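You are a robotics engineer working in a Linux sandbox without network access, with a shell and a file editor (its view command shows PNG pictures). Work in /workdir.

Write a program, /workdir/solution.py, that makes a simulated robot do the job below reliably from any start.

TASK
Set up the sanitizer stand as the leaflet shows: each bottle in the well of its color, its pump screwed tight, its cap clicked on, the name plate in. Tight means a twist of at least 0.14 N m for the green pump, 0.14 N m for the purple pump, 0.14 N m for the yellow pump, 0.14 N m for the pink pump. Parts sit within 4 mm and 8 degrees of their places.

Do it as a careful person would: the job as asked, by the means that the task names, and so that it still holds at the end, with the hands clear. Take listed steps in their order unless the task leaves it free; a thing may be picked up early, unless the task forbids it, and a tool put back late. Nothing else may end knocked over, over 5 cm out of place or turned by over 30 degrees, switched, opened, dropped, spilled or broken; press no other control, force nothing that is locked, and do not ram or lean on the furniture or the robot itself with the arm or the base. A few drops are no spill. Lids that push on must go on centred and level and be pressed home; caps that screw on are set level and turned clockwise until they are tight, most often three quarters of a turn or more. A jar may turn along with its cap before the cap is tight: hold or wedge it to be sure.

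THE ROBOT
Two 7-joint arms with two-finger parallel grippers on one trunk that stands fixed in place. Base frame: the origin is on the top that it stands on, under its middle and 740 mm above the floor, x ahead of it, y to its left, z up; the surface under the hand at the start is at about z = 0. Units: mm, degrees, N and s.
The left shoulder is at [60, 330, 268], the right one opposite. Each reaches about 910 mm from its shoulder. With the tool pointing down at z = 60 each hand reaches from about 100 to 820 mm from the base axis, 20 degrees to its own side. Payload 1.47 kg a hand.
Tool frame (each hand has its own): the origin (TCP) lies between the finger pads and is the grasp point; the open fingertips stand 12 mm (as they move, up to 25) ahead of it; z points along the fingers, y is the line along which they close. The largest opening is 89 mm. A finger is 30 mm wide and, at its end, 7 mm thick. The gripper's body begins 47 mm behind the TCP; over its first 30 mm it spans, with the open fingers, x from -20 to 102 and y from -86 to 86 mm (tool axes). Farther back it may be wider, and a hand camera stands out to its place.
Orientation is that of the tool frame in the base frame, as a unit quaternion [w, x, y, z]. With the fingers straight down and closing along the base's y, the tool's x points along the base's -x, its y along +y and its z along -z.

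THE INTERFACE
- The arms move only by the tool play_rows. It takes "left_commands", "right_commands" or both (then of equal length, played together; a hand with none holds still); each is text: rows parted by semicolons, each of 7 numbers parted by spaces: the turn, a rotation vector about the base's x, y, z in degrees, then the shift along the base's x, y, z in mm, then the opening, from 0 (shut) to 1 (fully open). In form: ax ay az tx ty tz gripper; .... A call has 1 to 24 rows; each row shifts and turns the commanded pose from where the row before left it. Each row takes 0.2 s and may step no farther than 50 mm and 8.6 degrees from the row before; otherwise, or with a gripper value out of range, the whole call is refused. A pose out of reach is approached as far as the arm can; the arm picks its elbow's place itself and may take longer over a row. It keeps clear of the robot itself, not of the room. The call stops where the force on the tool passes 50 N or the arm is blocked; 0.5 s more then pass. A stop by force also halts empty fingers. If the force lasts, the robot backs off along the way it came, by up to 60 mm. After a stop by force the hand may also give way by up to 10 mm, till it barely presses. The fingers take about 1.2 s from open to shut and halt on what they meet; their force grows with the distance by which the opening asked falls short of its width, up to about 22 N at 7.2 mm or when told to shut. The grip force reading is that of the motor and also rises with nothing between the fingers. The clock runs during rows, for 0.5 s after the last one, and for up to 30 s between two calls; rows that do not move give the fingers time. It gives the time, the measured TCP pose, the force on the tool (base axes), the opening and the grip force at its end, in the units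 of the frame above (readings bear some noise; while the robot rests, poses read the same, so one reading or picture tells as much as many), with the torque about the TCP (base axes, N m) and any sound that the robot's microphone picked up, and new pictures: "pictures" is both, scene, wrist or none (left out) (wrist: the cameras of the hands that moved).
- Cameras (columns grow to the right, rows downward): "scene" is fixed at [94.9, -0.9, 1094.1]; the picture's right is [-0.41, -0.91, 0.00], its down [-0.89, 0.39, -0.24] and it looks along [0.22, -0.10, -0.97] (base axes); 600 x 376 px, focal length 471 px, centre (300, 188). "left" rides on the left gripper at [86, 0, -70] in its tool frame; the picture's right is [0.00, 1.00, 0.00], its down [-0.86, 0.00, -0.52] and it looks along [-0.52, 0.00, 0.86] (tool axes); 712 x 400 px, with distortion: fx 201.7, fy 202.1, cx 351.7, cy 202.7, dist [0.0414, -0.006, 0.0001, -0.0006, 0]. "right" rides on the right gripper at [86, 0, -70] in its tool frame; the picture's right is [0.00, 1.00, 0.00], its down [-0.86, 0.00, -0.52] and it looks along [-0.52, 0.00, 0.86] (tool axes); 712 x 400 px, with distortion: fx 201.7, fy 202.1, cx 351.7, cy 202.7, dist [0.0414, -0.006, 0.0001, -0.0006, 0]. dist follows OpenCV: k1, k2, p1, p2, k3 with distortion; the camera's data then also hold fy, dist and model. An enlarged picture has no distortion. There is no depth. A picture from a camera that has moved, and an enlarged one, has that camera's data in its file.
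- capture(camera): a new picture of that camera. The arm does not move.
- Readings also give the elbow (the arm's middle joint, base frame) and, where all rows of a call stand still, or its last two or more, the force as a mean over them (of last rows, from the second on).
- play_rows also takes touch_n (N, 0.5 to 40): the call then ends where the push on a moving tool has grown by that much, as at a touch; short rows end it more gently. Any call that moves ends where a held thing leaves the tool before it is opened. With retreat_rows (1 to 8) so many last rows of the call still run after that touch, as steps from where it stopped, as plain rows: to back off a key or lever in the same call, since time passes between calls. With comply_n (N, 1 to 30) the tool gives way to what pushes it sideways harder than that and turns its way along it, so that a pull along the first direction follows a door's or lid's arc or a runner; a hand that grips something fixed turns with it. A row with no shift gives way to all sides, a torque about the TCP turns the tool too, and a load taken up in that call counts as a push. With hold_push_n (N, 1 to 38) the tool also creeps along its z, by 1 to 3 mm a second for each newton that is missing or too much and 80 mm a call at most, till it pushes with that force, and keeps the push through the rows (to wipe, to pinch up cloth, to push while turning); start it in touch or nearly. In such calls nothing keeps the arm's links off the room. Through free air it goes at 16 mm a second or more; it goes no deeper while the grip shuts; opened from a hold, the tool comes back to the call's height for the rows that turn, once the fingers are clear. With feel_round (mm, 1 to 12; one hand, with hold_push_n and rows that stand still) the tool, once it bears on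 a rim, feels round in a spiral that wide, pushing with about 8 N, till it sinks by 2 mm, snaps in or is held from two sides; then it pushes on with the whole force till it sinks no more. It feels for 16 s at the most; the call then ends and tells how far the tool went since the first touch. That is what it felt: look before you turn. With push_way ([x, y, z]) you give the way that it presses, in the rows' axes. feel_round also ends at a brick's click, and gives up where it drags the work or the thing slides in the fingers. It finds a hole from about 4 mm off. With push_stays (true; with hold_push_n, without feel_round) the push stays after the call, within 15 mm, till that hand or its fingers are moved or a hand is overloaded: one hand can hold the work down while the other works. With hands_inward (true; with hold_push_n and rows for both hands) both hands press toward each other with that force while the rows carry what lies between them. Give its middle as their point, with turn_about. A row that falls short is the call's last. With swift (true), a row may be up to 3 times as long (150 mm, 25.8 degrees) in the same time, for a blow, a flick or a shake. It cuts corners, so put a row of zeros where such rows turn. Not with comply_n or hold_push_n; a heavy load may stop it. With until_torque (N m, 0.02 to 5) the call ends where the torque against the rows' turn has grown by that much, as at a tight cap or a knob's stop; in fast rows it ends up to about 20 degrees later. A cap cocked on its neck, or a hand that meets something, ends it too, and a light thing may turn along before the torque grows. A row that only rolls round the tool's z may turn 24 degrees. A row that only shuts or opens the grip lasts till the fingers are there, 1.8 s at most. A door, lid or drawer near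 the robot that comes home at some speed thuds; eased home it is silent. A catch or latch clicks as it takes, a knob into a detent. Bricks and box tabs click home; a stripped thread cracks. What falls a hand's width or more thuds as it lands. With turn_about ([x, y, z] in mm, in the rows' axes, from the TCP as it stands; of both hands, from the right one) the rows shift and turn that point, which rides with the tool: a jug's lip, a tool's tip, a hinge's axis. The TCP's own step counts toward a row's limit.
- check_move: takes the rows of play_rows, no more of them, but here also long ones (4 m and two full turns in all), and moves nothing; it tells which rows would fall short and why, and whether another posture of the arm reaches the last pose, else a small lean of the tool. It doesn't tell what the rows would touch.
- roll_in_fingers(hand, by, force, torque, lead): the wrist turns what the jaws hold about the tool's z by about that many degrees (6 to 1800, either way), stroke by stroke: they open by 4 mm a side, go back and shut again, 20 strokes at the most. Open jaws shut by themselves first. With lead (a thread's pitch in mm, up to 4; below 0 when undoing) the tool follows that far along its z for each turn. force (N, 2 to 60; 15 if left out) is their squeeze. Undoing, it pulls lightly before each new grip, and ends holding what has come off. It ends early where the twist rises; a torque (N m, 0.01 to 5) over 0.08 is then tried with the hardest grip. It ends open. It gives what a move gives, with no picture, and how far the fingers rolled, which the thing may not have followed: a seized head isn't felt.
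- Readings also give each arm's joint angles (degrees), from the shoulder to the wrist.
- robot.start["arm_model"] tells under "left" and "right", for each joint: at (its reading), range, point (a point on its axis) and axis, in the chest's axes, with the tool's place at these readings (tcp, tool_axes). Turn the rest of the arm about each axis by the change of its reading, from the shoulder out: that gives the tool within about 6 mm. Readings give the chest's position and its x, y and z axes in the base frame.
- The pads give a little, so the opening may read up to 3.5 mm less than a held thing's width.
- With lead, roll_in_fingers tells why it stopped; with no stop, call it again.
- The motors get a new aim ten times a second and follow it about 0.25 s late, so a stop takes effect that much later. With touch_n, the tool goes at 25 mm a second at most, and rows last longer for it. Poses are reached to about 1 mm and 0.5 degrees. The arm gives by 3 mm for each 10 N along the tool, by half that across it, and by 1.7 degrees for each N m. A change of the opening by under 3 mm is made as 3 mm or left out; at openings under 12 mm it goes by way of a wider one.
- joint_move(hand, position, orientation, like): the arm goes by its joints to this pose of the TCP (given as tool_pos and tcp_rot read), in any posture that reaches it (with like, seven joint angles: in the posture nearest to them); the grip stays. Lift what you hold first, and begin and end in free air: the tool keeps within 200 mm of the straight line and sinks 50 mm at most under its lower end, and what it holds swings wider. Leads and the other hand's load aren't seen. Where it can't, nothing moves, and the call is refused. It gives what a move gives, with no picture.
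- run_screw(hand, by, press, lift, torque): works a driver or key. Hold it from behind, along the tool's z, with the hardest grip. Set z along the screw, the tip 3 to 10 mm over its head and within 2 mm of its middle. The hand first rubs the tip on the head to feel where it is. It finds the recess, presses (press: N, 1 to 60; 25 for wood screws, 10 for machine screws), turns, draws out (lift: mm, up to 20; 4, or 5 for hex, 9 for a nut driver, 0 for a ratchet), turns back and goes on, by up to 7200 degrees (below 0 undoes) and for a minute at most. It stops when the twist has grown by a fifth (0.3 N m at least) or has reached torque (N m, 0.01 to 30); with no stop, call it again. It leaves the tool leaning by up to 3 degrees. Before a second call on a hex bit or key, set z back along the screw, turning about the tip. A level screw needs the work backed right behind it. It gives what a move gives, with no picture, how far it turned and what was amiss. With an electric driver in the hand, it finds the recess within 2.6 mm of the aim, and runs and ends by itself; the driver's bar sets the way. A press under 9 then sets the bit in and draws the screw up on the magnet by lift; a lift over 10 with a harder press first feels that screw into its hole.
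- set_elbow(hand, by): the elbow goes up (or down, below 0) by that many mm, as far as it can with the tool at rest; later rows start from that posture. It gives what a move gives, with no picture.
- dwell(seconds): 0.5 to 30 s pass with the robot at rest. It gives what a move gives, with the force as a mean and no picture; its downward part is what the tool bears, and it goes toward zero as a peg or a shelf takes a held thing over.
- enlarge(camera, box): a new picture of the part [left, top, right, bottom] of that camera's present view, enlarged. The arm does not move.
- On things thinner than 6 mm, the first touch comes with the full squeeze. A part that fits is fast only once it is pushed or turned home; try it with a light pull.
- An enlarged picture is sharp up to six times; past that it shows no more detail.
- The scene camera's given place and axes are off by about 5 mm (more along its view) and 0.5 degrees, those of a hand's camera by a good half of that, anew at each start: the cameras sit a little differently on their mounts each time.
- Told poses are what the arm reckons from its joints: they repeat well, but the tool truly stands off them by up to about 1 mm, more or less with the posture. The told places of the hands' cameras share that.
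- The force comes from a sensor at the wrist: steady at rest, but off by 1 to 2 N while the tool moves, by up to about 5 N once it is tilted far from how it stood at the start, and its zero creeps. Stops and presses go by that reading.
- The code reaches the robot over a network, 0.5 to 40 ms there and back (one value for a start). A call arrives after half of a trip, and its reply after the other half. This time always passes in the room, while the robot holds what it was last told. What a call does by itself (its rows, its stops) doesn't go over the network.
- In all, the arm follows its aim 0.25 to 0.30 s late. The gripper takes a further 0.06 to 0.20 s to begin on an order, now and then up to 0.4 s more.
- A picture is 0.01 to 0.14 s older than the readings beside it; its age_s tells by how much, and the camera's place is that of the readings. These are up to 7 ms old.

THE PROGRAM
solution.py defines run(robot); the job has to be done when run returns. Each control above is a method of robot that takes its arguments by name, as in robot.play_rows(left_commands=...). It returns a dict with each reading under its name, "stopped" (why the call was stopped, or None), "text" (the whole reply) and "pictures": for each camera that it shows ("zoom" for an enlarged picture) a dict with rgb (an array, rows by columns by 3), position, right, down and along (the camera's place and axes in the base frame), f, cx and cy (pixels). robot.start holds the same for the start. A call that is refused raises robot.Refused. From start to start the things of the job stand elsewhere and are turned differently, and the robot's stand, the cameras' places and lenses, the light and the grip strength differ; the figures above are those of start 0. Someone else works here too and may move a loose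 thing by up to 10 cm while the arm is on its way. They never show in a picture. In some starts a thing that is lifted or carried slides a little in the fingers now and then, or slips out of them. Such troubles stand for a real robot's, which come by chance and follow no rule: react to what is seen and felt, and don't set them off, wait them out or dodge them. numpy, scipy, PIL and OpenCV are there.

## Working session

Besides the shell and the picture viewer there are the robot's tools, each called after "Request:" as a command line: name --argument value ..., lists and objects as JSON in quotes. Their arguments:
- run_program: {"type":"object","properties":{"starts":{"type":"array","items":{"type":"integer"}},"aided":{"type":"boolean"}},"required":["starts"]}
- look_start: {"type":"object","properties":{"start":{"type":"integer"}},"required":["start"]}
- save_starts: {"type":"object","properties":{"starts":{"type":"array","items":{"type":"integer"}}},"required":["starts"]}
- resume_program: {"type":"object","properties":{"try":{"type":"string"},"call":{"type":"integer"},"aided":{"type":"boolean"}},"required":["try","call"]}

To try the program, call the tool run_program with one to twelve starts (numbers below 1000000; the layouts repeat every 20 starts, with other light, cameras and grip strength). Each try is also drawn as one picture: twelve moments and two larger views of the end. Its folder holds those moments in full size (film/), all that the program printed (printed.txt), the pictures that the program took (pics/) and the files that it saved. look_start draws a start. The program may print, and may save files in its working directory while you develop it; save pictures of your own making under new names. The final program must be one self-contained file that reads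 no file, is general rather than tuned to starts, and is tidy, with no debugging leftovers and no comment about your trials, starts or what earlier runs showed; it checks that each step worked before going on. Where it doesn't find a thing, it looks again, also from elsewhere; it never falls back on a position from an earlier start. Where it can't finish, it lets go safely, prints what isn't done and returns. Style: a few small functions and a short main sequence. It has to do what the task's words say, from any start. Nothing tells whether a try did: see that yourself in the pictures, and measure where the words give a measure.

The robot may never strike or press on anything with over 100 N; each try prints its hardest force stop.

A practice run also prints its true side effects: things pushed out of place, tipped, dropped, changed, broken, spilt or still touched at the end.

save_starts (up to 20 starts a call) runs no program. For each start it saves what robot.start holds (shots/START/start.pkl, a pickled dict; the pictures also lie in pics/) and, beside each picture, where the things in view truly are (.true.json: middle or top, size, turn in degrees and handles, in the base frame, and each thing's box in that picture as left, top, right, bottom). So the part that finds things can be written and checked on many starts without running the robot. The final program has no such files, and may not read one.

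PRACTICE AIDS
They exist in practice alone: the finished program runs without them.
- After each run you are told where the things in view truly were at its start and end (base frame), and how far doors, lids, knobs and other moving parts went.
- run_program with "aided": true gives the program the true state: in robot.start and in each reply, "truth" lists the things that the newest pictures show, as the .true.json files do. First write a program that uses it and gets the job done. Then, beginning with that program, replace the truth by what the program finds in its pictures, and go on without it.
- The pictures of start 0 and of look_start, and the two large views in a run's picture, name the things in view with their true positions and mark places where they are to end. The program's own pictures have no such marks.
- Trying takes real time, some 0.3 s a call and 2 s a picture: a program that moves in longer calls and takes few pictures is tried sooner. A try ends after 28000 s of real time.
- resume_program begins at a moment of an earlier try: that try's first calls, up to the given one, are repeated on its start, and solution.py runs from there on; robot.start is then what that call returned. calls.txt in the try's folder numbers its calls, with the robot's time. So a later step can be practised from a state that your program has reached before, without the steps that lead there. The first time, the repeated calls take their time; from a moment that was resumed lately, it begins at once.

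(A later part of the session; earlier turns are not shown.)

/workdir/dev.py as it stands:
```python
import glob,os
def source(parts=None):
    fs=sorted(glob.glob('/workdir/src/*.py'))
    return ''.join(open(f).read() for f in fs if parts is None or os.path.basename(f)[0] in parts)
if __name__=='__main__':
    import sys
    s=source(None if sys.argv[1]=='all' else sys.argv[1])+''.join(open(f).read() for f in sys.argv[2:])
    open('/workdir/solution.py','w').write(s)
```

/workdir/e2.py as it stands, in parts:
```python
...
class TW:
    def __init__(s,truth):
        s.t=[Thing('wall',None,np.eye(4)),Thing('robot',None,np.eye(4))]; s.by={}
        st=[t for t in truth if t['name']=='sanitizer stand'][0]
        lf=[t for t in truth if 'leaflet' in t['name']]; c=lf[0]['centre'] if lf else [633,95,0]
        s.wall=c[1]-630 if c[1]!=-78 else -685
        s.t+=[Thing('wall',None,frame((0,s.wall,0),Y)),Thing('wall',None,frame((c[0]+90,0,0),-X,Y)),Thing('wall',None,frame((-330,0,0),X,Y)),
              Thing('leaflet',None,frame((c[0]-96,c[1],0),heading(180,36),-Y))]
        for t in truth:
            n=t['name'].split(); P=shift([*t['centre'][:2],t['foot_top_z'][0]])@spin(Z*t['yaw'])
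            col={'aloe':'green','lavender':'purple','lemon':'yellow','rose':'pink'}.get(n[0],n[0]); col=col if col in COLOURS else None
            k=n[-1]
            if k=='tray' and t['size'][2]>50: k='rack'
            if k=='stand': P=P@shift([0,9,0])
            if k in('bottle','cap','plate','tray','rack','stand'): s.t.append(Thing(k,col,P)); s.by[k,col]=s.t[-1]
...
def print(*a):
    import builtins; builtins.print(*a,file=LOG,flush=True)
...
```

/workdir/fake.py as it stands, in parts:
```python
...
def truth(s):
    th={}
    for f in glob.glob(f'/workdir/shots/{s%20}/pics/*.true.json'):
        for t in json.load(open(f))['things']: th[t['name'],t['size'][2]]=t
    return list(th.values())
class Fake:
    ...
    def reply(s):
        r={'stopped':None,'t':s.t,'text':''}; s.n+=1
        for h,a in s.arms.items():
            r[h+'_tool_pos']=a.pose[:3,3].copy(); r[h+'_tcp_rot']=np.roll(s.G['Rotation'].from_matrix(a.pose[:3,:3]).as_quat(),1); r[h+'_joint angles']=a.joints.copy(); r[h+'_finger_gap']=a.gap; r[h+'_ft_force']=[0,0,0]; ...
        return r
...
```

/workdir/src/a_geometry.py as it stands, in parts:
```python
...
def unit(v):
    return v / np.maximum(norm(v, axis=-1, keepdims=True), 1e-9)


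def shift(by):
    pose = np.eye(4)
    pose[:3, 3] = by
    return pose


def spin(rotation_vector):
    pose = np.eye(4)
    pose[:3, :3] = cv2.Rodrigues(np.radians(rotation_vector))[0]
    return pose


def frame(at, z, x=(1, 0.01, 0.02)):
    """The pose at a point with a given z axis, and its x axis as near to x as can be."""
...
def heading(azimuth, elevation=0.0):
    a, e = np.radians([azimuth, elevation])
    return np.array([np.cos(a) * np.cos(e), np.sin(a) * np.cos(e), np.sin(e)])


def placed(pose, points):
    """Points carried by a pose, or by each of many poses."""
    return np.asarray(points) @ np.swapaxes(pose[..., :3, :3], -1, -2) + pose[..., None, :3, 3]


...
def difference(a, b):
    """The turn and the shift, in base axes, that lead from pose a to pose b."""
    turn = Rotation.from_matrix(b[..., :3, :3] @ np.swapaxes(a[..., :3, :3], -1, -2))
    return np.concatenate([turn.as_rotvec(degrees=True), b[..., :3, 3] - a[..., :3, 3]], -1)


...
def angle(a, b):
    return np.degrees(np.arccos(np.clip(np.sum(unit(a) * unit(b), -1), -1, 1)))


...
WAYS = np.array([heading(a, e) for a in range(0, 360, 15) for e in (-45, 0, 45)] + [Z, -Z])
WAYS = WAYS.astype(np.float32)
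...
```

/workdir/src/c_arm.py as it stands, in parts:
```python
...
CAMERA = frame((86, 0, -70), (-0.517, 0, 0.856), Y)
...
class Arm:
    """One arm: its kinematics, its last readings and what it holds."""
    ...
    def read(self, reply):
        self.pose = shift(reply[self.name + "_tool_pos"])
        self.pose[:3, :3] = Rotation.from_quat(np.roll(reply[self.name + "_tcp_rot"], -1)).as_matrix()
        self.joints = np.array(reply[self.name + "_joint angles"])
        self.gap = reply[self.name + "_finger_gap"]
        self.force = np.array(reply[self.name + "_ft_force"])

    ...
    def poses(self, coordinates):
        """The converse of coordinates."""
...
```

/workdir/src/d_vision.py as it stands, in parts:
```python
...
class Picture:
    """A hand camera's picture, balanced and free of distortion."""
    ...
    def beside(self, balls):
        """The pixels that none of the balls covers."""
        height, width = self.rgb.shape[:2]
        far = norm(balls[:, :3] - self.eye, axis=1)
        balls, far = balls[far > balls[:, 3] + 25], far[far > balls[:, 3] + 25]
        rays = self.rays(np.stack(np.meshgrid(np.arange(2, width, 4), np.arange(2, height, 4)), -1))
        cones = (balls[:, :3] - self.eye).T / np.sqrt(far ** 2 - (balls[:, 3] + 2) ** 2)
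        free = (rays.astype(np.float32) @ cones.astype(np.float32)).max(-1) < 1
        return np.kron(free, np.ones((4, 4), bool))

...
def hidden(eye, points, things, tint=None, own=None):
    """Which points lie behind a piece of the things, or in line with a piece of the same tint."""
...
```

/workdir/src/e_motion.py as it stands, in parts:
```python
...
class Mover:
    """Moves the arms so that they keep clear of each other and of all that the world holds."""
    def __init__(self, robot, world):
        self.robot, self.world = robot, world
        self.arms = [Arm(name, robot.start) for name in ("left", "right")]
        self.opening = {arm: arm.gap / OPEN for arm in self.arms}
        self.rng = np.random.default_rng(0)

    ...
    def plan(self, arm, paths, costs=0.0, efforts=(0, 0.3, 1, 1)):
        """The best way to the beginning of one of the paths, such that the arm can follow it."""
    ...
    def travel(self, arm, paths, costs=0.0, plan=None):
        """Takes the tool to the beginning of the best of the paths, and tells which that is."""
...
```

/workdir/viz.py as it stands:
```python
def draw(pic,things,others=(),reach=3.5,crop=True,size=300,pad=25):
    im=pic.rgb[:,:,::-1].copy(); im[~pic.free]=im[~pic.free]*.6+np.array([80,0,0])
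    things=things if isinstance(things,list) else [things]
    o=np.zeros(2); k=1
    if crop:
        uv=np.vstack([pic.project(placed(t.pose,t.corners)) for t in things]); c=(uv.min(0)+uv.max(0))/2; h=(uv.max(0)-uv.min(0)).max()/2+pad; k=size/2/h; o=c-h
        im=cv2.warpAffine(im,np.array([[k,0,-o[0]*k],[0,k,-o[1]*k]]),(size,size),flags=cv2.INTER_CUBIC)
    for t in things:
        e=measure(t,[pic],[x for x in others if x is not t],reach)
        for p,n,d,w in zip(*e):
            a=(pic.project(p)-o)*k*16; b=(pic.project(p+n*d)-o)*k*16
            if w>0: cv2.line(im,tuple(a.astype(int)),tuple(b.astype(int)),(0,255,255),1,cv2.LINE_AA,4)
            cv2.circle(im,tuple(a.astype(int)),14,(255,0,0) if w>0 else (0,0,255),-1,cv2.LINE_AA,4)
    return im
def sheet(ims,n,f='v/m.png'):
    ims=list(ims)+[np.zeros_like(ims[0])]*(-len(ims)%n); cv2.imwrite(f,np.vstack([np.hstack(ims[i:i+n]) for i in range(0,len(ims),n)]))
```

View /workdir/v/m.png

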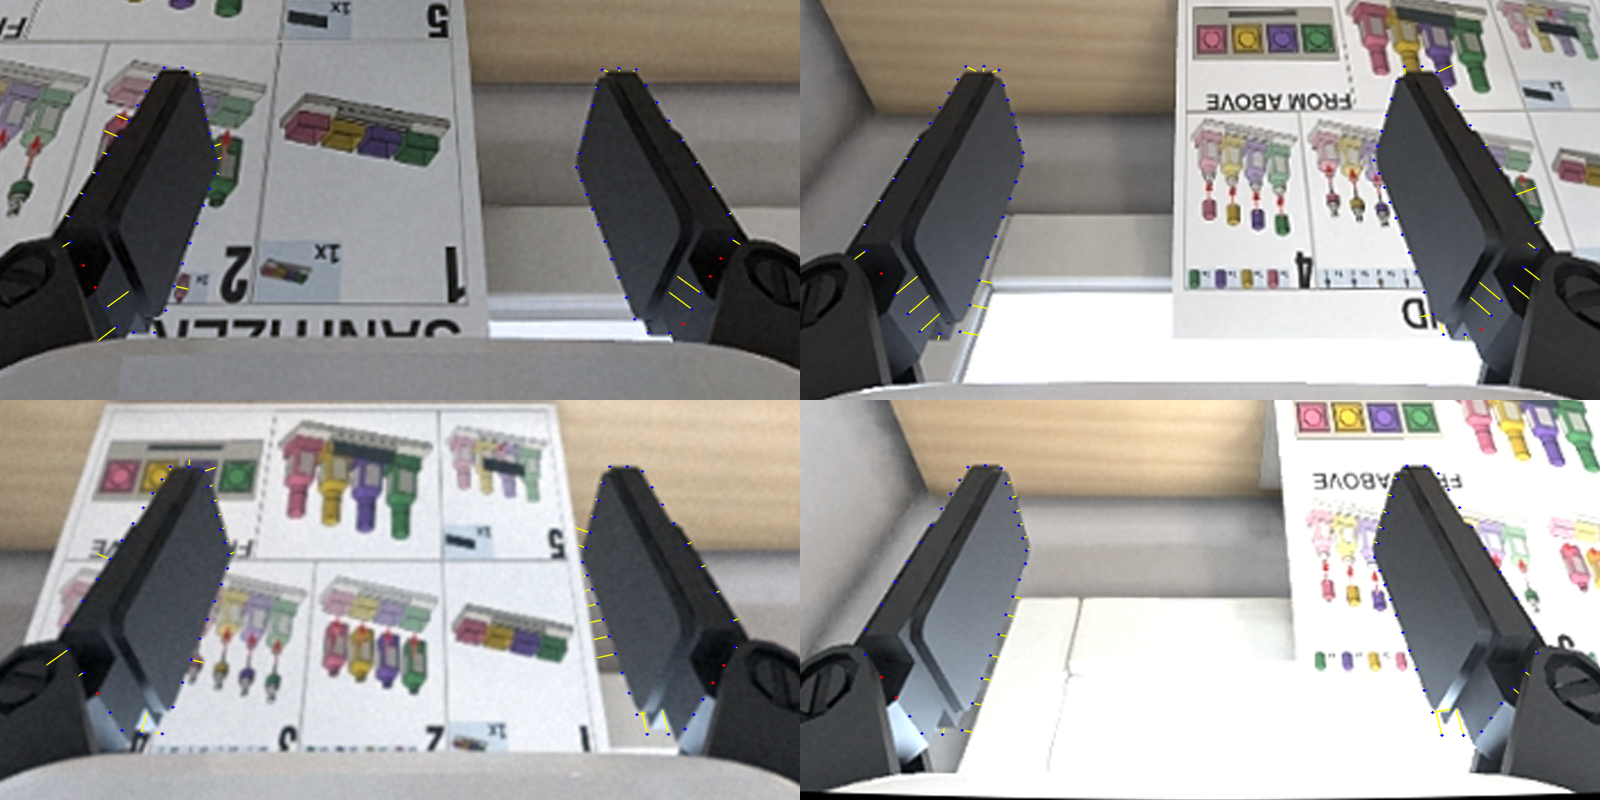

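```bash
cd /workdir && cat > e3.py <<'E'
def views(target,distance,tilts=(-22,0,20,35,-55,-70)):
    out=[]
    sight=heading(180,68)
    for yaw in range(0,360,30):
        for tilt in tilts:
            pose=frame((0,0,0),-Z,heading(yaw))@spin(-Y*tilt)
            out.append(shift(target)@pose@shift(-CAMERA[:3,3]-sight*distance))
    return np.array(out)
def run(robot):
    T0=time.time(); tr=robot.start['truth']; w=TW(tr); m=Mover(robot,w); shots=[]
    def snap(arm,tag,box=None):
        r=robot.capture(camera=arm.name) if box is None else robot.enlarge(camera=arm.name,box=[int(b) for b in box])
        p=dict(list(r['pictures'].values())[0]); p.update(tag=tag,arm=arm.name,box=box,truth=r.get('truth'),state={a.name:(a.joints,a.gap,a.pose) for a in m.arms}); shots.append(p)
    def zoom(arm,tag,point,span):
        q=placed(inv(arm.pose@CAMERA),point)[0]; uv=q[:2]/q[2]*202+[352,203]; h=np.clip(span/2*202/q[2],34,200)*np.array([1.78,1]); uv=np.clip(uv,h,[712,400]-h)
        snap(arm,tag,[*(uv-h),*(uv+h)])
    def go(arm,poses,costs=0.):
        t0=time.time()
        try: plan=m.plan(arm,np.array(poses)[:,None],costs); t1=time.time(); i=m.travel(arm,np.array(poses)[:,None],costs,plan)
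        except Setback as e: print(e); return False
        print(arm.name,i,poses[i][:3,3],arm.joints,plan.rises,difference(poses[i],arm.pose),'%.1f %.1f t %.0f'%(t1-t0,time.time()-t1,getattr(m,'t',0))); return True
    def park(arm):
        A=[(a,y) for a in(60,40,20,0,-20) for y in range(0,360,45)]
        go(arm,[frame(arm.points[0]+heading(a*arm.side)*320+100*Z,-Z,heading(y)) for a,y in A],[-a/20 for a,y in A])
    for arm in m.arms: snap(arm,'start'); snap(arm,'start',[178,0,534,200]); snap(arm,'fingers',[232,215,472,350])
    park(m.arms[0])
    st=w.by['stand',None].pose[:3,3]
    for arm in m.arms[::-1]:
        for y in np.arange(w.wall+150,w.wall+1200,195)[::arm.side]:
            if (y<st[1])!=(arm.side<0): continue
            A=[(x,a) for x in(400,360,440) for a in(0,-25,25)]
            if go(arm,[frame((x,y,290),-Z,heading(a)) for x,a in A],[abs(x-400)/40+abs(a)/10 for x,a in A]):
                for b in ([178,0,534,200],[210,150,494,310],None): snap(arm,'survey',b)
        for az in (0,120,240):
            V=views(st+20*Z,230,(0,20)); d=unit((V@CAMERA)[:,:3,3]-st)
            if go(arm,V,angle(d,heading(az,55))/15): zoom(arm,'stand',st+20*Z,220); snap(arm,'fingers',[232,215,472,350])
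        import fake
        for t in fake.truth(int(__import__('os').getcwd().split('start')[1])):
            if t['name'].endswith('pump' if arm.side<0 else 'plate'):
                c=np.array(t['centre']); V=views(c,220); E=(V@CAMERA)[:,:3,3]; d=unit(E-c)
                pts=c+WAYS[::3]*25*[1,1,.3]; cost=np.array([hidden(e,pts,[o for o in w.t if o.kind in('rack','stand','bottle','leaflet')]).mean()*10 for e in E])
                for k in range(2):
                    if go(arm,V,cost): zoom(arm,t['name'],c,160)
                    cost=cost+np.maximum(0,60-angle(d,(arm.pose@CAMERA)[:3,3]-c))/10
        if arm.side<0: park(arm)
    pickle.dump((robot.start,shots),open('shots.pkl','wb')); print('total',time.time()-T0)
E
python3 - <<'E'
p='/workdir/e2.py'; s=open(p).read()
s=s.replace("    def __init__(s,truth):\n","    def __init__(s,truth):\n        import os,fake\n        if 'start' in os.getcwd(): truth=fake.truth(int(os.getcwd().split('start')[1]))\n")
s=s.replace("c=lf[0]['centre'] if lf else [633,95,0]","c=lf[0]['centre'] if lf else [633,95,0]\n        if not any('tray' in t['name'] and t['size'][2]>50 for t in truth): truth=truth+[dict(name='parts tray',centre=[363,c[1]-305,44],size=[270,320,88],yaw=-90,foot_top_z=[0,88])]")
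open(p,'w').write(s)
E
python3 dev.py abcde e2.py e3.py
```

```text
(no output)
```

Request:
run_program --starts '[13,16]' --aided true

```text
start 13: the program crashed; ended at 0 s after 0 calls; force stops 0; side effects: none; picture: runs/009_start13/film.png
truly, at the start (base frame, mm): sanitizer stand middle [330.0, 52.0, 21.0], turned -86.0 degrees; aloe bottle middle [411.0, 360.0, 57.0], turned 95.0 degrees; lavender bottle middle [334.0, 273.0, 57.0], turned -61.0 degrees; lemon bottle middle [430.0, 435.0, 57.0], turned 19.0 degrees; rose bottle middle [202.0, 137.0, 53.0], turned 21.0 degrees; name plate middle [230.0, 339.0, 26.0], turned -87.0 degrees; green pump middle [334.0, -288.0, 53.0], turned 125.0 degrees; green dust cap middle [450.0, 112.0, 18.0], turned -84.0 degrees; purple pump middle [500.0, -505.0, 16.0], turned 128.0 degrees; purple dust cap middle [242.0, -342.0, 22.0], turned 31.0 degrees; yellow pump middle [296.0, -227.0, 18.0], turned -155.0 degrees; yellow dust cap middle [467.0, -19.0, 18.0], turned 151.0 degrees; pink pump middle [463.0, -222.0, 18.0], turned 135.0 degrees; pink dust cap middle [195.0, -62.0, 18.0], turned -91.0 degrees; parts tray middle [349.0, -249.0, 44.0], turned -84.0 degrees; sanitizer leaflet middle [633.0, 45.0, 133.0], turned -90.0 degrees
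truly, at the end (base frame, mm): sanitizer stand middle [330.0, 52.0, 21.0], turned -86.0 degrees; aloe bottle middle [411.0, 360.0, 57.0], turned 95.0 degrees; lavender bottle middle [334.0, 273.0, 57.0], turned -61.0 degrees; lemon bottle middle [430.0, 435.0, 57.0], turned 19.0 degrees; rose bottle middle [202.0, 137.0, 53.0], turned 21.0 degrees; name plate middle [230.0, 339.0, 26.0], turned -87.0 degrees; green pump middle [334.0, -288.0, 53.0], turned 125.0 degrees; green dust cap middle [450.0, 112.0, 18.0], turned -84.0 degrees; purple pump middle [500.0, -505.0, 16.0], turned 128.0 degrees; purple dust cap middle [242.0, -342.0, 22.0], turned 31.0 degrees; yellow pump middle [296.0, -227.0, 18.0], turned -155.0 degrees; yellow dust cap middle [467.0, -19.0, 18.0], turned 151.0 degrees; pink pump middle [463.0, -222.0, 18.0], turned 135.0 degrees; pink dust cap middle [195.0, -62.0, 18.0], turned -91.0 degrees; parts tray middle [349.0, -249.0, 44.0], turned -84.0 degrees; sanitizer leaflet middle [633.0, 45.0, 133.0], turned -90.0 degrees
Traceback (most recent call last):
  File "solution.py", line 729, in run
    T0=time.time(); tr=robot.start['truth']; w=TW(tr); m=Mover(robot,w); shots=[]
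                                               ~~^^^^
  File "solution.py", line 687, in __init__
    import os,fake
ModuleNotFoundError: No module named 'fake'

start 16: the program crashed; ended at 0 s after 0 calls; force stops 0; side effects: none; picture: runs/009_start16/film.png
truly, at the start (base frame, mm): sanitizer stand middle [287.0, 162.0, 21.0], turned -91.0 degrees; aloe bottle middle [427.0, 261.0, 53.0], turned 108.0 degrees; lavender bottle middle [219.0, 569.0, 57.0], turned 90.0 degrees; lemon bottle middle [399.0, 363.0, 57.0], turned 18.0 degrees; rose bottle middle [416.0, 86.0, 53.0], turned -2.0 degrees; name plate middle [178.0, 461.0, 26.0], turned -91.0 degrees; green pump middle [241.0, -119.0, 20.0], turned -50.0 degrees; green dust cap middle [410.0, -198.0, 22.0], turned 102.0 degrees; purple pump middle [183.0, -219.0, 18.0], turned 79.0 degrees; purple dust cap middle [384.0, -288.0, 22.0], turned 159.0 degrees; yellow pump middle [209.0, -281.0, 20.0], turned 52.0 degrees; yellow dust cap middle [399.0, -102.0, 22.0], turned 82.0 degrees; pink pump middle [289.0, -50.0, 18.0], turned 38.0 degrees; pink dust cap middle [88.0, 114.0, 18.0], turned 170.0 degrees; sanitizer leaflet middle [583.0, 145.0, 133.0], turned -90.0 degrees; parts tray middle [304.0, -183.0, 44.0], turned -92.0 degrees
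truly, at the end (base frame, mm): sanitizer stand middle [287.0, 162.0, 21.0], turned -91.0 degrees; aloe bottle middle [427.0, 261.0, 53.0], turned 108.0 degrees; lavender bottle middle [219.0, 569.0, 57.0], turned 90.0 degrees; lemon bottle middle [399.0, 363.0, 57.0], turned 18.0 degrees; rose bottle middle [416.0, 86.0, 53.0], turned -2.0 degrees; name plate middle [178.0, 461.0, 26.0], turned -91.0 degrees; green pump middle [241.0, -119.0, 20.0], turned -50.0 degrees; green dust cap middle [410.0, -198.0, 22.0], turned 102.0 degrees; purple pump middle [183.0, -219.0, 18.0], turned 79.0 degrees; purple dust cap middle [384.0, -288.0, 22.0], turned 159.0 degrees; yellow pump middle [209.0, -281.0, 20.0], turned 52.0 degrees; yellow dust cap middle [399.0, -102.0, 22.0], turned 82.0 degrees; pink pump middle [289.0, -50.0, 18.0], turned 38.0 degrees; pink dust cap middle [88.0, 114.0, 18.0], turned 170.0 degrees; sanitizer leaflet middle [583.0, 145.0, 133.0], turned -90.0 degrees; parts tray middle [304.0, -183.0, 44.0], turned -92.0 degrees
Traceback (most recent call last):
  File "solution.py", line 729, in run
    T0=time.time(); tr=robot.start['truth']; w=TW(tr); m=Mover(robot,w); shots=[]
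                                               ~~^^^^
  File "solution.py", line 687, in __init__
    import os,fake
ModuleNotFoundError: No module named 'fake'
```

```bash
cd /workdir && sed -i '1s/.*/import pickle,time,sys; sys.path.insert(0,"\/workdir")/' e2.py && cat >> fake.py <<'E'
    def capture(s,camera,box=None):
        r=s.reply(); r['pictures']={camera:{}}; return r
    enlarge=capture
E
python3 dev.py abcde e2.py e3.py && cat > dry.py <<'E'
import sys,os; sys.path.insert(0,"/workdir")
from fake import *
for s in sys.argv[1:]:
    os.makedirs(f'/tmp/dry_start{s}',exist_ok=True); os.chdir(f'/tmp/dry_start{s}'); G={}; exec(open('/workdir/solution.py').read(),G); G['run'](Fake(int(s),G)); print(open('log.txt').read())
E
python3 dry.py 16 | cut -c1-150
```

```text
Traceback (most recent call last):
  File "/workdir/dry.py", line 4, in <module>
    os.makedirs(f'/tmp/dry_start{s}',exist_ok=True); os.chdir(f'/tmp/dry_start{s}'); G={}; exec(open('/workdir/solution.py').read(),G); G['run'](Fake(int(s),G)); print(open('log.txt').read())
                                                                                                                                        ~~~~~~~~^^^^^^^^^^^^^^^^
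  File "<string>", line 751, in run
  File "<string>", line 740, in go
AttributeError: 'NoneType' object has no attribute 'rises'
```

```bash
cd /workdir && sed -i 's/plan.rises,diff/plan and plan.rises,diff/' e3.py && python3 dev.py abcde e2.py e3.py && python3 dry.py 16 | cut -c1-170
```

```text
left 6 [220.2 607.1 368. ] [   4.2  -45.3  -39.3  119.9  -27.    97.3 -119.5] [0 0 0 0] [ 0.  0.  0. -0. -0. -0.] 0.1 0.0 t 3
right 0 [400.  55. 290.] [43.   6.8  5.9 98.6 -0.7 74.6 49.1] [0 0 0 0] [-0. -0. -0.  0. -0. -0.] 0.0 0.0 t 8
right 6 [ 440. -140.  290.] [ 31.  -10.5  -4.1 117.9  -0.8  72.5  27.2] [0 0 0 0] [ 0. -0.  0.  0.  0.  0.] 0.2 0.0 t 10
right 2 [ 400. -335.  290.] [  2.3 -27.2  -2.6 132.5  -1.2  74.7 -24.7] None [ 0.  0.  0.  0.  0. -0.] 0.4 0.5 t 15
right 1 [345.1 161.8 154.6] [35.8 34.1 23.7 84.9  3.8 74.4 55.7] [0 0 0 0] [-0.  0.  0. -0.  0. -0.] 0.1 0.0 t 19
right 9 [271.4 204.4 154.6] [ 49.8  40.9  36.2  77.2 -34.9  86.8 -30.2] [0 0 0 0] [-0.  0. -0. -0.  0. -0.] 0.0 0.0 t 22
right 14 [295.9 161.8 163.3] [  12.2   32.7   62.5  103.5  -32.3   64.  -124.1] [0 0 0 0] [ 0. -0. -0.  0. -0. -0.] 0.2 0.0 t 25
right 21 [241.  -45.1 131.8] [ 23.3  11.9  45.2 123.7 -19.7  82.6 -11. ] [0 0 0 0] [ 0.  0.  0.  0. -0.  0.] 0.1 0.0 t 29
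right 2 [ 283.5 -119.   147.1] [  5.9 -13.7  28.7 142.2  18.6  68.2  23.1] [0 0 0 0] [ 0. -0.  0.  0.  0. -0.] 0.1 0.0 t 32
right 15 [ 220.  -155.   129.8] [ 15.5  -8.2  36.2 142.1  -1.   79.1  -9.6] [0 0 0 0] [-0.  0. -0. -0. -0.  0.] 0.1 0.0 t 34
right 69 [ 247.  -256.   129.8] [ -9.6 -20.3  11.2 155.1  21.   77.4  19.2] [0 0 0 0] [ 0.  0. -0. -0.  0.  0.] 0.1 0.0 t 37
right 15 [ 246.  -217.   131.8] [ 11.6 -14.2  30.1 147.7  -5.   77.6 -18.6] [0 0 0 0] [-0. -0.  0.  0. -0.  0.] 0.1 0.0 t 40
right 68 [ 245.8 -302.2  147.1] [-12.2 -38.7   9.6 162.1  14.6  75.3  18.2] [0 0 0 0] [-0. -0.  0.  0.  0.  0.] 0.2 0.0 t 42
right 8 [325.8 -28.8 145.1] [ 10.6   9.8  36.5 119.9   0.2  71.3  17.6] [0 0 0 0] [-0. -0. -0. -0.  0.  0.] 0.1 0.0 t 45
right 27 [252.   14.  129.8] [ 28.4  17.9  49.4 119.7 -35.7  81.  -24.1] [0 0 0 0] [-0. -0.  0. -0.  0. -0.] 0.1 0.0 t 47
right 24 [ 380.2 -330.   368. ] [-15.7 -30.7  11.1 121.7   5.6  88.6  -6.3] [0 0 0 0] [ 0. -0.  0. -0. -0. -0.] 0.5 0.0 t 51
left 0 [400. 250. 290.] [  3.4 -25.6   8.1 131.    3.6  74.3   9.8] [0 0 0 0] [ 0.  0.  0.  0. -0. -0.] 0.0 0.0 t 54
left 0 [400. 445. 290.] [ -6.4 -23.8 -10.3 129.5  -4.3  74.  -14.7] [0 0 0 0] [ 0.  0.  0. -0.  0. -0.] 0.0 0.0 t 56
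left 0 [400. 640. 290.] [-13.9  -4.1 -27.5 110.8  -2.   72.9 -40.8] [0 0 0 0] [ 0.  0.  0.  0.  0. -0.] 0.0 0.0 t 57
left 1 [345.1 161.8 154.6] [ 16.7  -6.7   8.2 135.4   9.8  69.8  19.8] [0 0 0 0] [0. 0. 0. 0. 0. 0.] 0.0 0.0 t 60
left 8 [295.9 162.  163.3] [  6.6 -36.   28.3 156.6  19.3  57.5 139.4] [0 0 0 0] [-0.  0. -0.  0. -0. -0.] 0.0 0.0 t 64
left 17 [271.4 119.3 154.6] [ 51.8 -21.3   5.1 150.7 -18.4  60.9 -53.1] [0 0 0 0] [-0.  0.  0. -0. -0. -0.] 0.0 0.0 t 71
left 3 [251.9 461.  137.8] [  7.1 -12.5 -28.6 145.  -17.   80.4 -11. ] [0 0 0 0] [-0.  0. -0.  0.  0.  0.] 0.1 0.0 t 74
left 48 [204.8 507.3 148.9] [  12.7  -48.4  -60.9  149.5  -30.    83.7 -139.9] [0 0 0 0] [-0.  0.  0.  0.  0. -0.] 0.1 0.0 t 78
total 3.912555456161499
```

```bash
cd /workdir && sed -i 's/views(st+20\*Z,230/views(st+20*Z,270/; s/views(c,220)/views(c,270)/' e3.py && python3 dev.py abcde e2.py e3.py
```

```text
(no output)
```

Request:
run_program --starts '[13,16]' --aided true

```text
start 13: the program ran to its end; ended at 6 s after 31 calls; force stops 0; side effects: none; picture: runs/010_start13/film.png
truly, at the start (base frame, mm): sanitizer stand middle [330.0, 52.0, 21.0], turned -86.0 degrees; aloe bottle middle [411.0, 360.0, 57.0], turned 95.0 degrees; lavender bottle middle [334.0, 273.0, 57.0], turned -61.0 degrees; lemon bottle middle [430.0, 435.0, 57.0], turned 19.0 degrees; rose bottle middle [202.0, 137.0, 53.0], turned 21.0 degrees; name plate middle [230.0, 339.0, 26.0], turned -87.0 degrees; green pump middle [334.0, -288.0, 53.0], turned 125.0 degrees; green dust cap middle [450.0, 112.0, 18.0], turned -84.0 degrees; purple pump middle [500.0, -505.0, 16.0], turned 128.0 degrees; purple dust cap middle [242.0, -342.0, 22.0], turned 31.0 degrees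; yellow pump middle [296.0, -227.0, 18.0], turned -155.0 degrees; yellow dust cap middle [467.0, -19.0, 18.0], turned 151.0 degrees; pink pump middle [463.0, -222.0, 18.0], turned 135.0 degrees; pink dust cap middle [195.0, -62.0, 18.0], turned -91.0 degrees; parts tray middle [349.0, -249.0, 44.0], turned -84.0 degrees; sanitizer leaflet middle [633.0, 45.0, 133.0], turned -90.0 degrees
truly, at the end (base frame, mm): sanitizer stand middle [330.0, 52.0, 21.0], turned -86.0 degrees; aloe bottle middle [411.0, 360.0, 57.0], turned 95.0 degrees; lavender bottle middle [334.0, 273.0, 57.0], turned -61.0 degrees; lemon bottle middle [430.0, 435.0, 57.0], turned 19.0 degrees; rose bottle middle [202.0, 137.0, 53.0], turned 21.0 degrees; name plate middle [230.0, 339.0, 26.0], turned -87.0 degrees; green pump middle [334.0, -288.0, 53.0], turned 125.0 degrees; green dust cap middle [450.0, 112.0, 18.0], turned -84.0 degrees; purple pump middle [500.0, -505.0, 16.0], turned 128.0 degrees; purple dust cap middle [242.0, -342.0, 22.0], turned 31.0 degrees; yellow pump middle [296.0, -227.0, 18.0], turned -155.0 degrees; yellow dust cap middle [467.0, -19.0, 18.0], turned 151.0 degrees; pink pump middle [463.0, -222.0, 18.0], turned 135.0 degrees; pink dust cap middle [195.0, -62.0, 18.0], turned -91.0 degrees; parts tray middle [349.0, -249.0, 44.0], turned -84.0 degrees; sanitizer leaflet middle [633.0, 45.0, 133.0], turned -90.0 degrees

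start 16: the program ran to its end; ended at 88 s after 73 calls; force stops 0; side effects: none; picture: runs/010_start16/film.png
truly, at the start (base frame, mm): sanitizer stand middle [287.0, 162.0, 21.0], turned -91.0 degrees; aloe bottle middle [427.0, 261.0, 53.0], turned 108.0 degrees; lavender bottle middle [219.0, 569.0, 57.0], turned 90.0 degrees; lemon bottle middle [399.0, 363.0, 57.0], turned 18.0 degrees; rose bottle middle [416.0, 86.0, 53.0], turned -2.0 degrees; name plate middle [178.0, 461.0, 26.0], turned -91.0 degrees; green pump middle [241.0, -119.0, 20.0], turned -50.0 degrees; green dust cap middle [410.0, -198.0, 22.0], turned 102.0 degrees; purple pump middle [183.0, -219.0, 18.0], turned 79.0 degrees; purple dust cap middle [384.0, -288.0, 22.0], turned 159.0 degrees; yellow pump middle [209.0, -281.0, 20.0], turned 52.0 degrees; yellow dust cap middle [399.0, -102.0, 22.0], turned 82.0 degrees; pink pump middle [289.0, -50.0, 18.0], turned 38.0 degrees; pink dust cap middle [88.0, 114.0, 18.0], turned 170.0 degrees; sanitizer leaflet middle [583.0, 145.0, 133.0], turned -90.0 degrees; parts tray middle [304.0, -183.0, 44.0], turned -92.0 degrees
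truly, at the end (base frame, mm): sanitizer stand middle [287.0, 162.0, 21.0], turned -91.0 degrees; aloe bottle middle [427.0, 261.0, 53.0], turned 108.0 degrees; lavender bottle middle [219.0, 569.0, 57.0], turned 90.0 degrees; lemon bottle middle [399.0, 363.0, 57.0], turned 18.0 degrees; rose bottle middle [416.0, 86.0, 53.0], turned -2.0 degrees; name plate middle [178.0, 461.0, 26.0], turned -91.0 degrees; green pump middle [241.0, -119.0, 20.0], turned -50.0 degrees; green dust cap middle [410.0, -198.0, 22.0], turned 102.0 degrees; purple pump middle [183.0, -219.0, 18.0], turned 79.0 degrees; purple dust cap middle [384.0, -288.0, 22.0], turned 159.0 degrees; yellow pump middle [209.0, -281.0, 20.0], turned 52.0 degrees; yellow dust cap middle [399.0, -102.0, 22.0], turned 82.0 degrees; pink pump middle [289.0, -50.0, 18.0], turned 38.0 degrees; pink dust cap middle [88.0, 114.0, 18.0], turned 170.0 degrees; parts tray middle [288.0, 460.0, 8.0], turned -91.0 degrees; parts tray middle [304.0, -183.0, 44.0], turned -92.0 degrees
```

```bash
cd /workdir && cut -c1-170 runs/010_start16/log.txt; tail -n 3 runs/010_start13/log.txt
```

```text
left 6 [220.2 607.1 368. ] [   3.4  -45.1  -39.   119.9  -26.6   97.  -119.9] [0 0 0 0] [ 0.1 -0.2  0.2 -0.5  0.2  0.7] 0.1 1.7 t 3
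right 0 [400.  55. 290.] [41.6  7.   7.4 98.3 -0.8 75.  49. ] [0 0 0 0] [-0.1  0.3  0.2 -0.5  0.2  0.4] 0.0 2.6 t 8
right 6 [ 440. -140.  290.] [ 29.5 -10.5  -2.8 118.1  -0.5  72.2  26.9] [0 0 0 0] [ 0.2 -0.2  0.   0.4 -0.7 -0.4] 0.3 1.1 t 10
right 2 [ 400. -335.  290.] [ -0.2 -27.2  -0.4 132.6  -0.2  74.6 -25.3] None [ 0.  -0.1 -0.3 -0.3  0.4 -0.6] 0.5 4.4 t 18
right 1 [371.9 161.8 184.3] [35.4 36.9 23.4 75.2  2.6 82.  55.2] [0 0 0 0] [-0.2  0.   0.2  0.6  0.4  0.6] 0.1 1.7 t 22
right 9 [258.  227.6 184.3] [ 55.6  44.2  34.9  65.7 -34.6  94.3 -31.2] [0 0 0 0] [-0.4  0.1 -0.  -0.6 -0.4  0.3] 0.0 1.8 t 25
right 14 [282.9 154.3 200.3] [   8.    28.6   67.8  103.6  -28.3   67.4 -125.5] [0 0 0 0] [ 0.1  0.4  0.   0.3 -0.7  0.5] 0.3 1.7 t 29
right 46 [361.4 -49.5 135.8] [   3.3   55.3   53.1   79.3  -16.9  115.2 -147.5] [0 0 0 0] [ 0.1 -0.  -0.3  0.4  0.3 -0.4] 0.1 1.1 t 31
right 27 [183.1 -18.7 159. ] [ 24.9   3.   58.1 128.  -22.4  81.1 -26.4] [0 0 0 0] [-0.1  0.2 -0.5  0.1  0.4  0.5] 0.1 1.9 t 35
right 9 [ 283.3 -161.1  157. ] [  1.7  -1.6  33.  131.1   3.2  85.2   2.9] [0 0 0 0] [-0.  -0.1  0.3 -0.2 -0.3 -0.2] 0.1 2.0 t 38
right 48 [ 209.8 -172.7  190.9] [ -9.1 -49.2  50.9 147.7  23.   89.  138.9] [0 0 0 0] [-0.  -0.   0.1  0.  -0.1 -0.4] 0.1 2.2 t 42
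right 48 [ 235.8 -234.7  192.9] [-12.3 -50.1  43.4 152.4  16.4  85.9 130.4] [0 0 0 0] [ 0.2  0.1  0.1  0.   0.1 -0.2] 0.1 0.7 t 43
right 9 [ 309.3 -223.1  159. ] [  1.2  -3.6  24.  132.9  -1.7  85.1  -4.5] [0 0 0 0] [-0.1 -0.2  0.   0.2 -0.2  0.2] 0.1 2.4 t 48
right 8 [354.7 -12.  182.3] [ 14.4  13.3  32.7 108.9  -1.   79.2  18.1] [0 0 0 0] [ 0.   0.3 -0.1 -0.1  0.8  0.2] 0.1 1.1 t 50
right 27 [231.1  50.3 157. ] [ 34.3  21.4  49.2 111.  -34.8  88.  -22.5] [0 0 0 0] [ 0.3 -0.1  0.1 -0.6 -0.2 -0.7] 0.1 1.6 t 53
right 31 [ 380.2 -330.   368. ] [-12.5 -30.7   8.7 121.9   4.6  88.   39.9] [0 0 0 0] [ 0.2 -0.4 -0.   0.2 -0.6  0.2] 0.6 2.8 t 58
left 0 [400. 250. 290.] [  2.6 -25.6   9.  131.    3.8  74.4   9.7] [0 0 0 0] [ 0.2  0.   0.  -0.4 -0.5  0. ] 0.0 1.6 t 61
left 0 [400. 445. 290.] [ -7.2 -23.7  -9.8 129.4  -3.9  74.  -15.1] [0 0 0 0] [-0.1  0.   0.  -0.3  0.7  0.2] 0.0 0.9 t 63
left 0 [400. 640. 290.] [-15.1  -3.9 -26.2 110.5  -1.7  73.  -40.8] [0 0 0 0] [ 0.   0.   0.   1.6 -0.8  0.3] 0.1 1.3 t 66
left 1 [371.9 161.8 184.3] [ 14.4  -4.8   8.7 128.1   8.6  75.   19.4] [0 0 0 0] [-0.1 -0.3  0.  -0.1  0.9  0. ] 0.1 2.2 t 70
left 8 [288.4 175.  200.3] [  4.7 -42.9  26.1 154.2  19.2  66.8 136.7] [0 0 0 0] [-0.1  0.1 -0.  -0.3 -0.1  0.1] 0.1 2.1 t 74
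left 17 [258.   96.1 184.3] [ 53.9 -21.4   7.5 145.3 -16.   67.2 -52. ] [0 0 0 0] [ 0.1 -0.4 -0.2  0.2 -0.2  0.7] 0.1 3.6 t 81
left 3 [293.8 461.  165. ] [ 10.7  -7.7 -29.7 135.4 -13.4  85.3 -12.2] [0 0 0 0] [-0.3 -0.3  0.3 -0.4  0.1  1.1] 0.1 1.8 t 85
left 20 [178.  536.9 190.3] [-22.9 -37.5 -39.8 148.1 -11.3  79.6  40.5] [0 0 0 0] [-0.   0.1 -0.3  0.2 -0.2  0. ] 0.1 1.4 t 88
total 81.17425870895386
play_rows was refused: 1.001 is not a number from 0 to 1
play_rows was refused: 1.001 is not a number from 0 to 1
total 8.958725452423096
```

```bash
cd /workdir && sed -i 's/{arm: arm.gap \/ OPEN for arm in self.arms}/{arm: 1.0 for arm in self.arms}/' src/e_motion.py && python3 dev.py abcde e2.py e3.py && cat >> viz.py <<'E'
def load(s):
    f=sorted(glob.glob(f'/workdir/runs/01[0-3]_start{s}/shots.pkl'))[-1]; st,shots=pickle.load(open(f,'rb')); arms=[Arm(n,st) for n in('left','right')]
    def pic(d):
        for a in arms: a.joints,a.gap,a.pose=d['state'][a.name]
        p=Picture(d,arms[d['arm']=='right'],arms); p.tag=d['tag']; p.box=d['box']; p.name=d['arm']; p.tool=d['state'][d['arm']][2]; return p
    th={(t['name'],t['size'][2]>50):t for t in truth(s)}
    for d in shots:
        for t in d['truth'] or []: th.setdefault((t['name'],t['size'][2]>50),t)
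    return arms,shots,pic,list(th.values())
E
cat > hd.py <<'E'
import sys; sys.path.insert(0,"/workdir")
from fake import *
import dev; exec(compile(dev.source(),'/workdir/all.py','exec')); open('/workdir/all.py','w').write(dev.source()); exec(open('/workdir/viz.py').read()); np.set_printoptions(precision=2,suppress=True,linewidth=200)
E
cat > /tmp/t6.py <<'E'
exec(open('/workdir/hd.py').read())
arms,shots,pic,T=load(16)
sheet([cv2.resize(draw(pic(d),[],crop=False),None,fx=.5,fy=.5,interpolation=cv2.INTER_AREA) for d in shots],5)
print({k:v for k,v in shots[1].items() if k not in('rgb','truth','state')})
E
python3 /tmp/t6.py
```

```text
Traceback (most recent call last):
  File "/tmp/t6.py", line 3, in <module>
    sheet([cv2.resize(draw(pic(d),[],crop=False),None,fx=.5,fy=.5,interpolation=cv2.INTER_AREA) for d in shots],5)
                           ~~~^^^
  File "<string>", line 21, in pic
  File "/workdir/all.py", line 403, in __init__
    self.free = self.beside(balls) & (ndimage.minimum_filter(self.rgb.max(2), 5) > 0)
                ~~~~~~~~~~~~~~~~~~~^~~~~~~~~~~~~~~~~~~~~~~~~~~~~~~~~~~~~~~~~~~~~~~~~~
ValueError: operands could not be broadcast together with shapes (396,712) (398,712) 
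```

View /workdir/v/m.png

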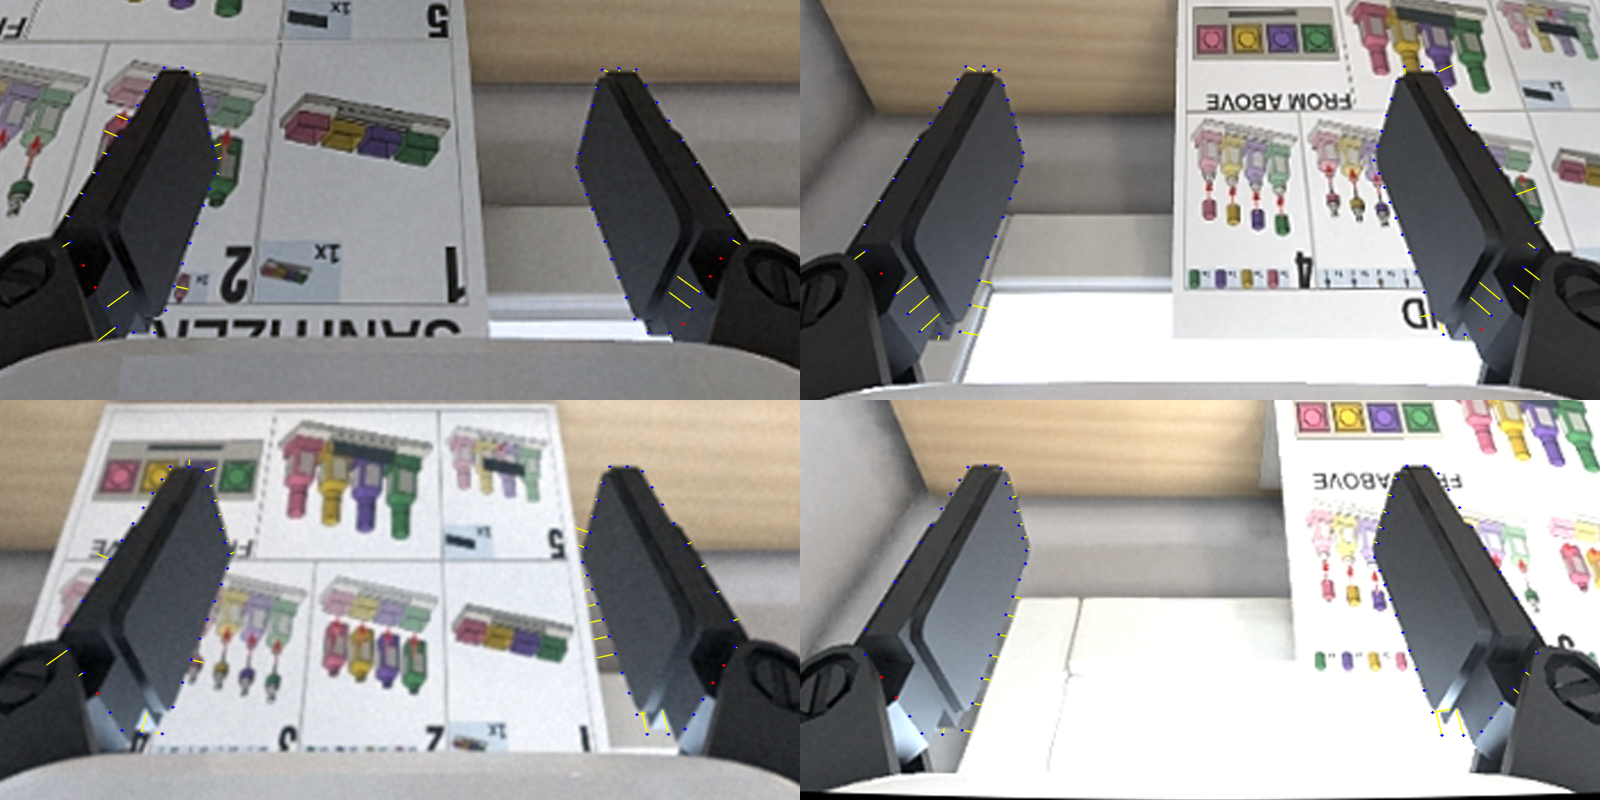

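```bash
cd /workdir && sed -i 's/np.arange(2, width, 4), np.arange(2, height, 4)/np.arange(2, width + 2, 4), np.arange(2, height + 2, 4)/; s/return np.kron(free, np.ones((4, 4), bool))/return np.kron(free, np.ones((4, 4), bool))[:height, :width]/' src/d_vision.py && sed -i 's/None,fx=.5,fy=.5,/(356,200),/' /tmp/t6.py && python3 /tmp/t6.py
```

```text
{'position': array([303.7, 249.9, 358.9]), 'right': array([0., 1., 0.]), 'down': array([ 0.86, -0.  ,  0.52]), 'along': array([ 0.52,  0.  , -0.86]), 'f': 414.4, 'cx': 347.2, 'cy': 402.5, 'age_s': 0.029, 'tag': 'start', 'arm': 'left', 'box': [178, 0, 534, 200]}
```

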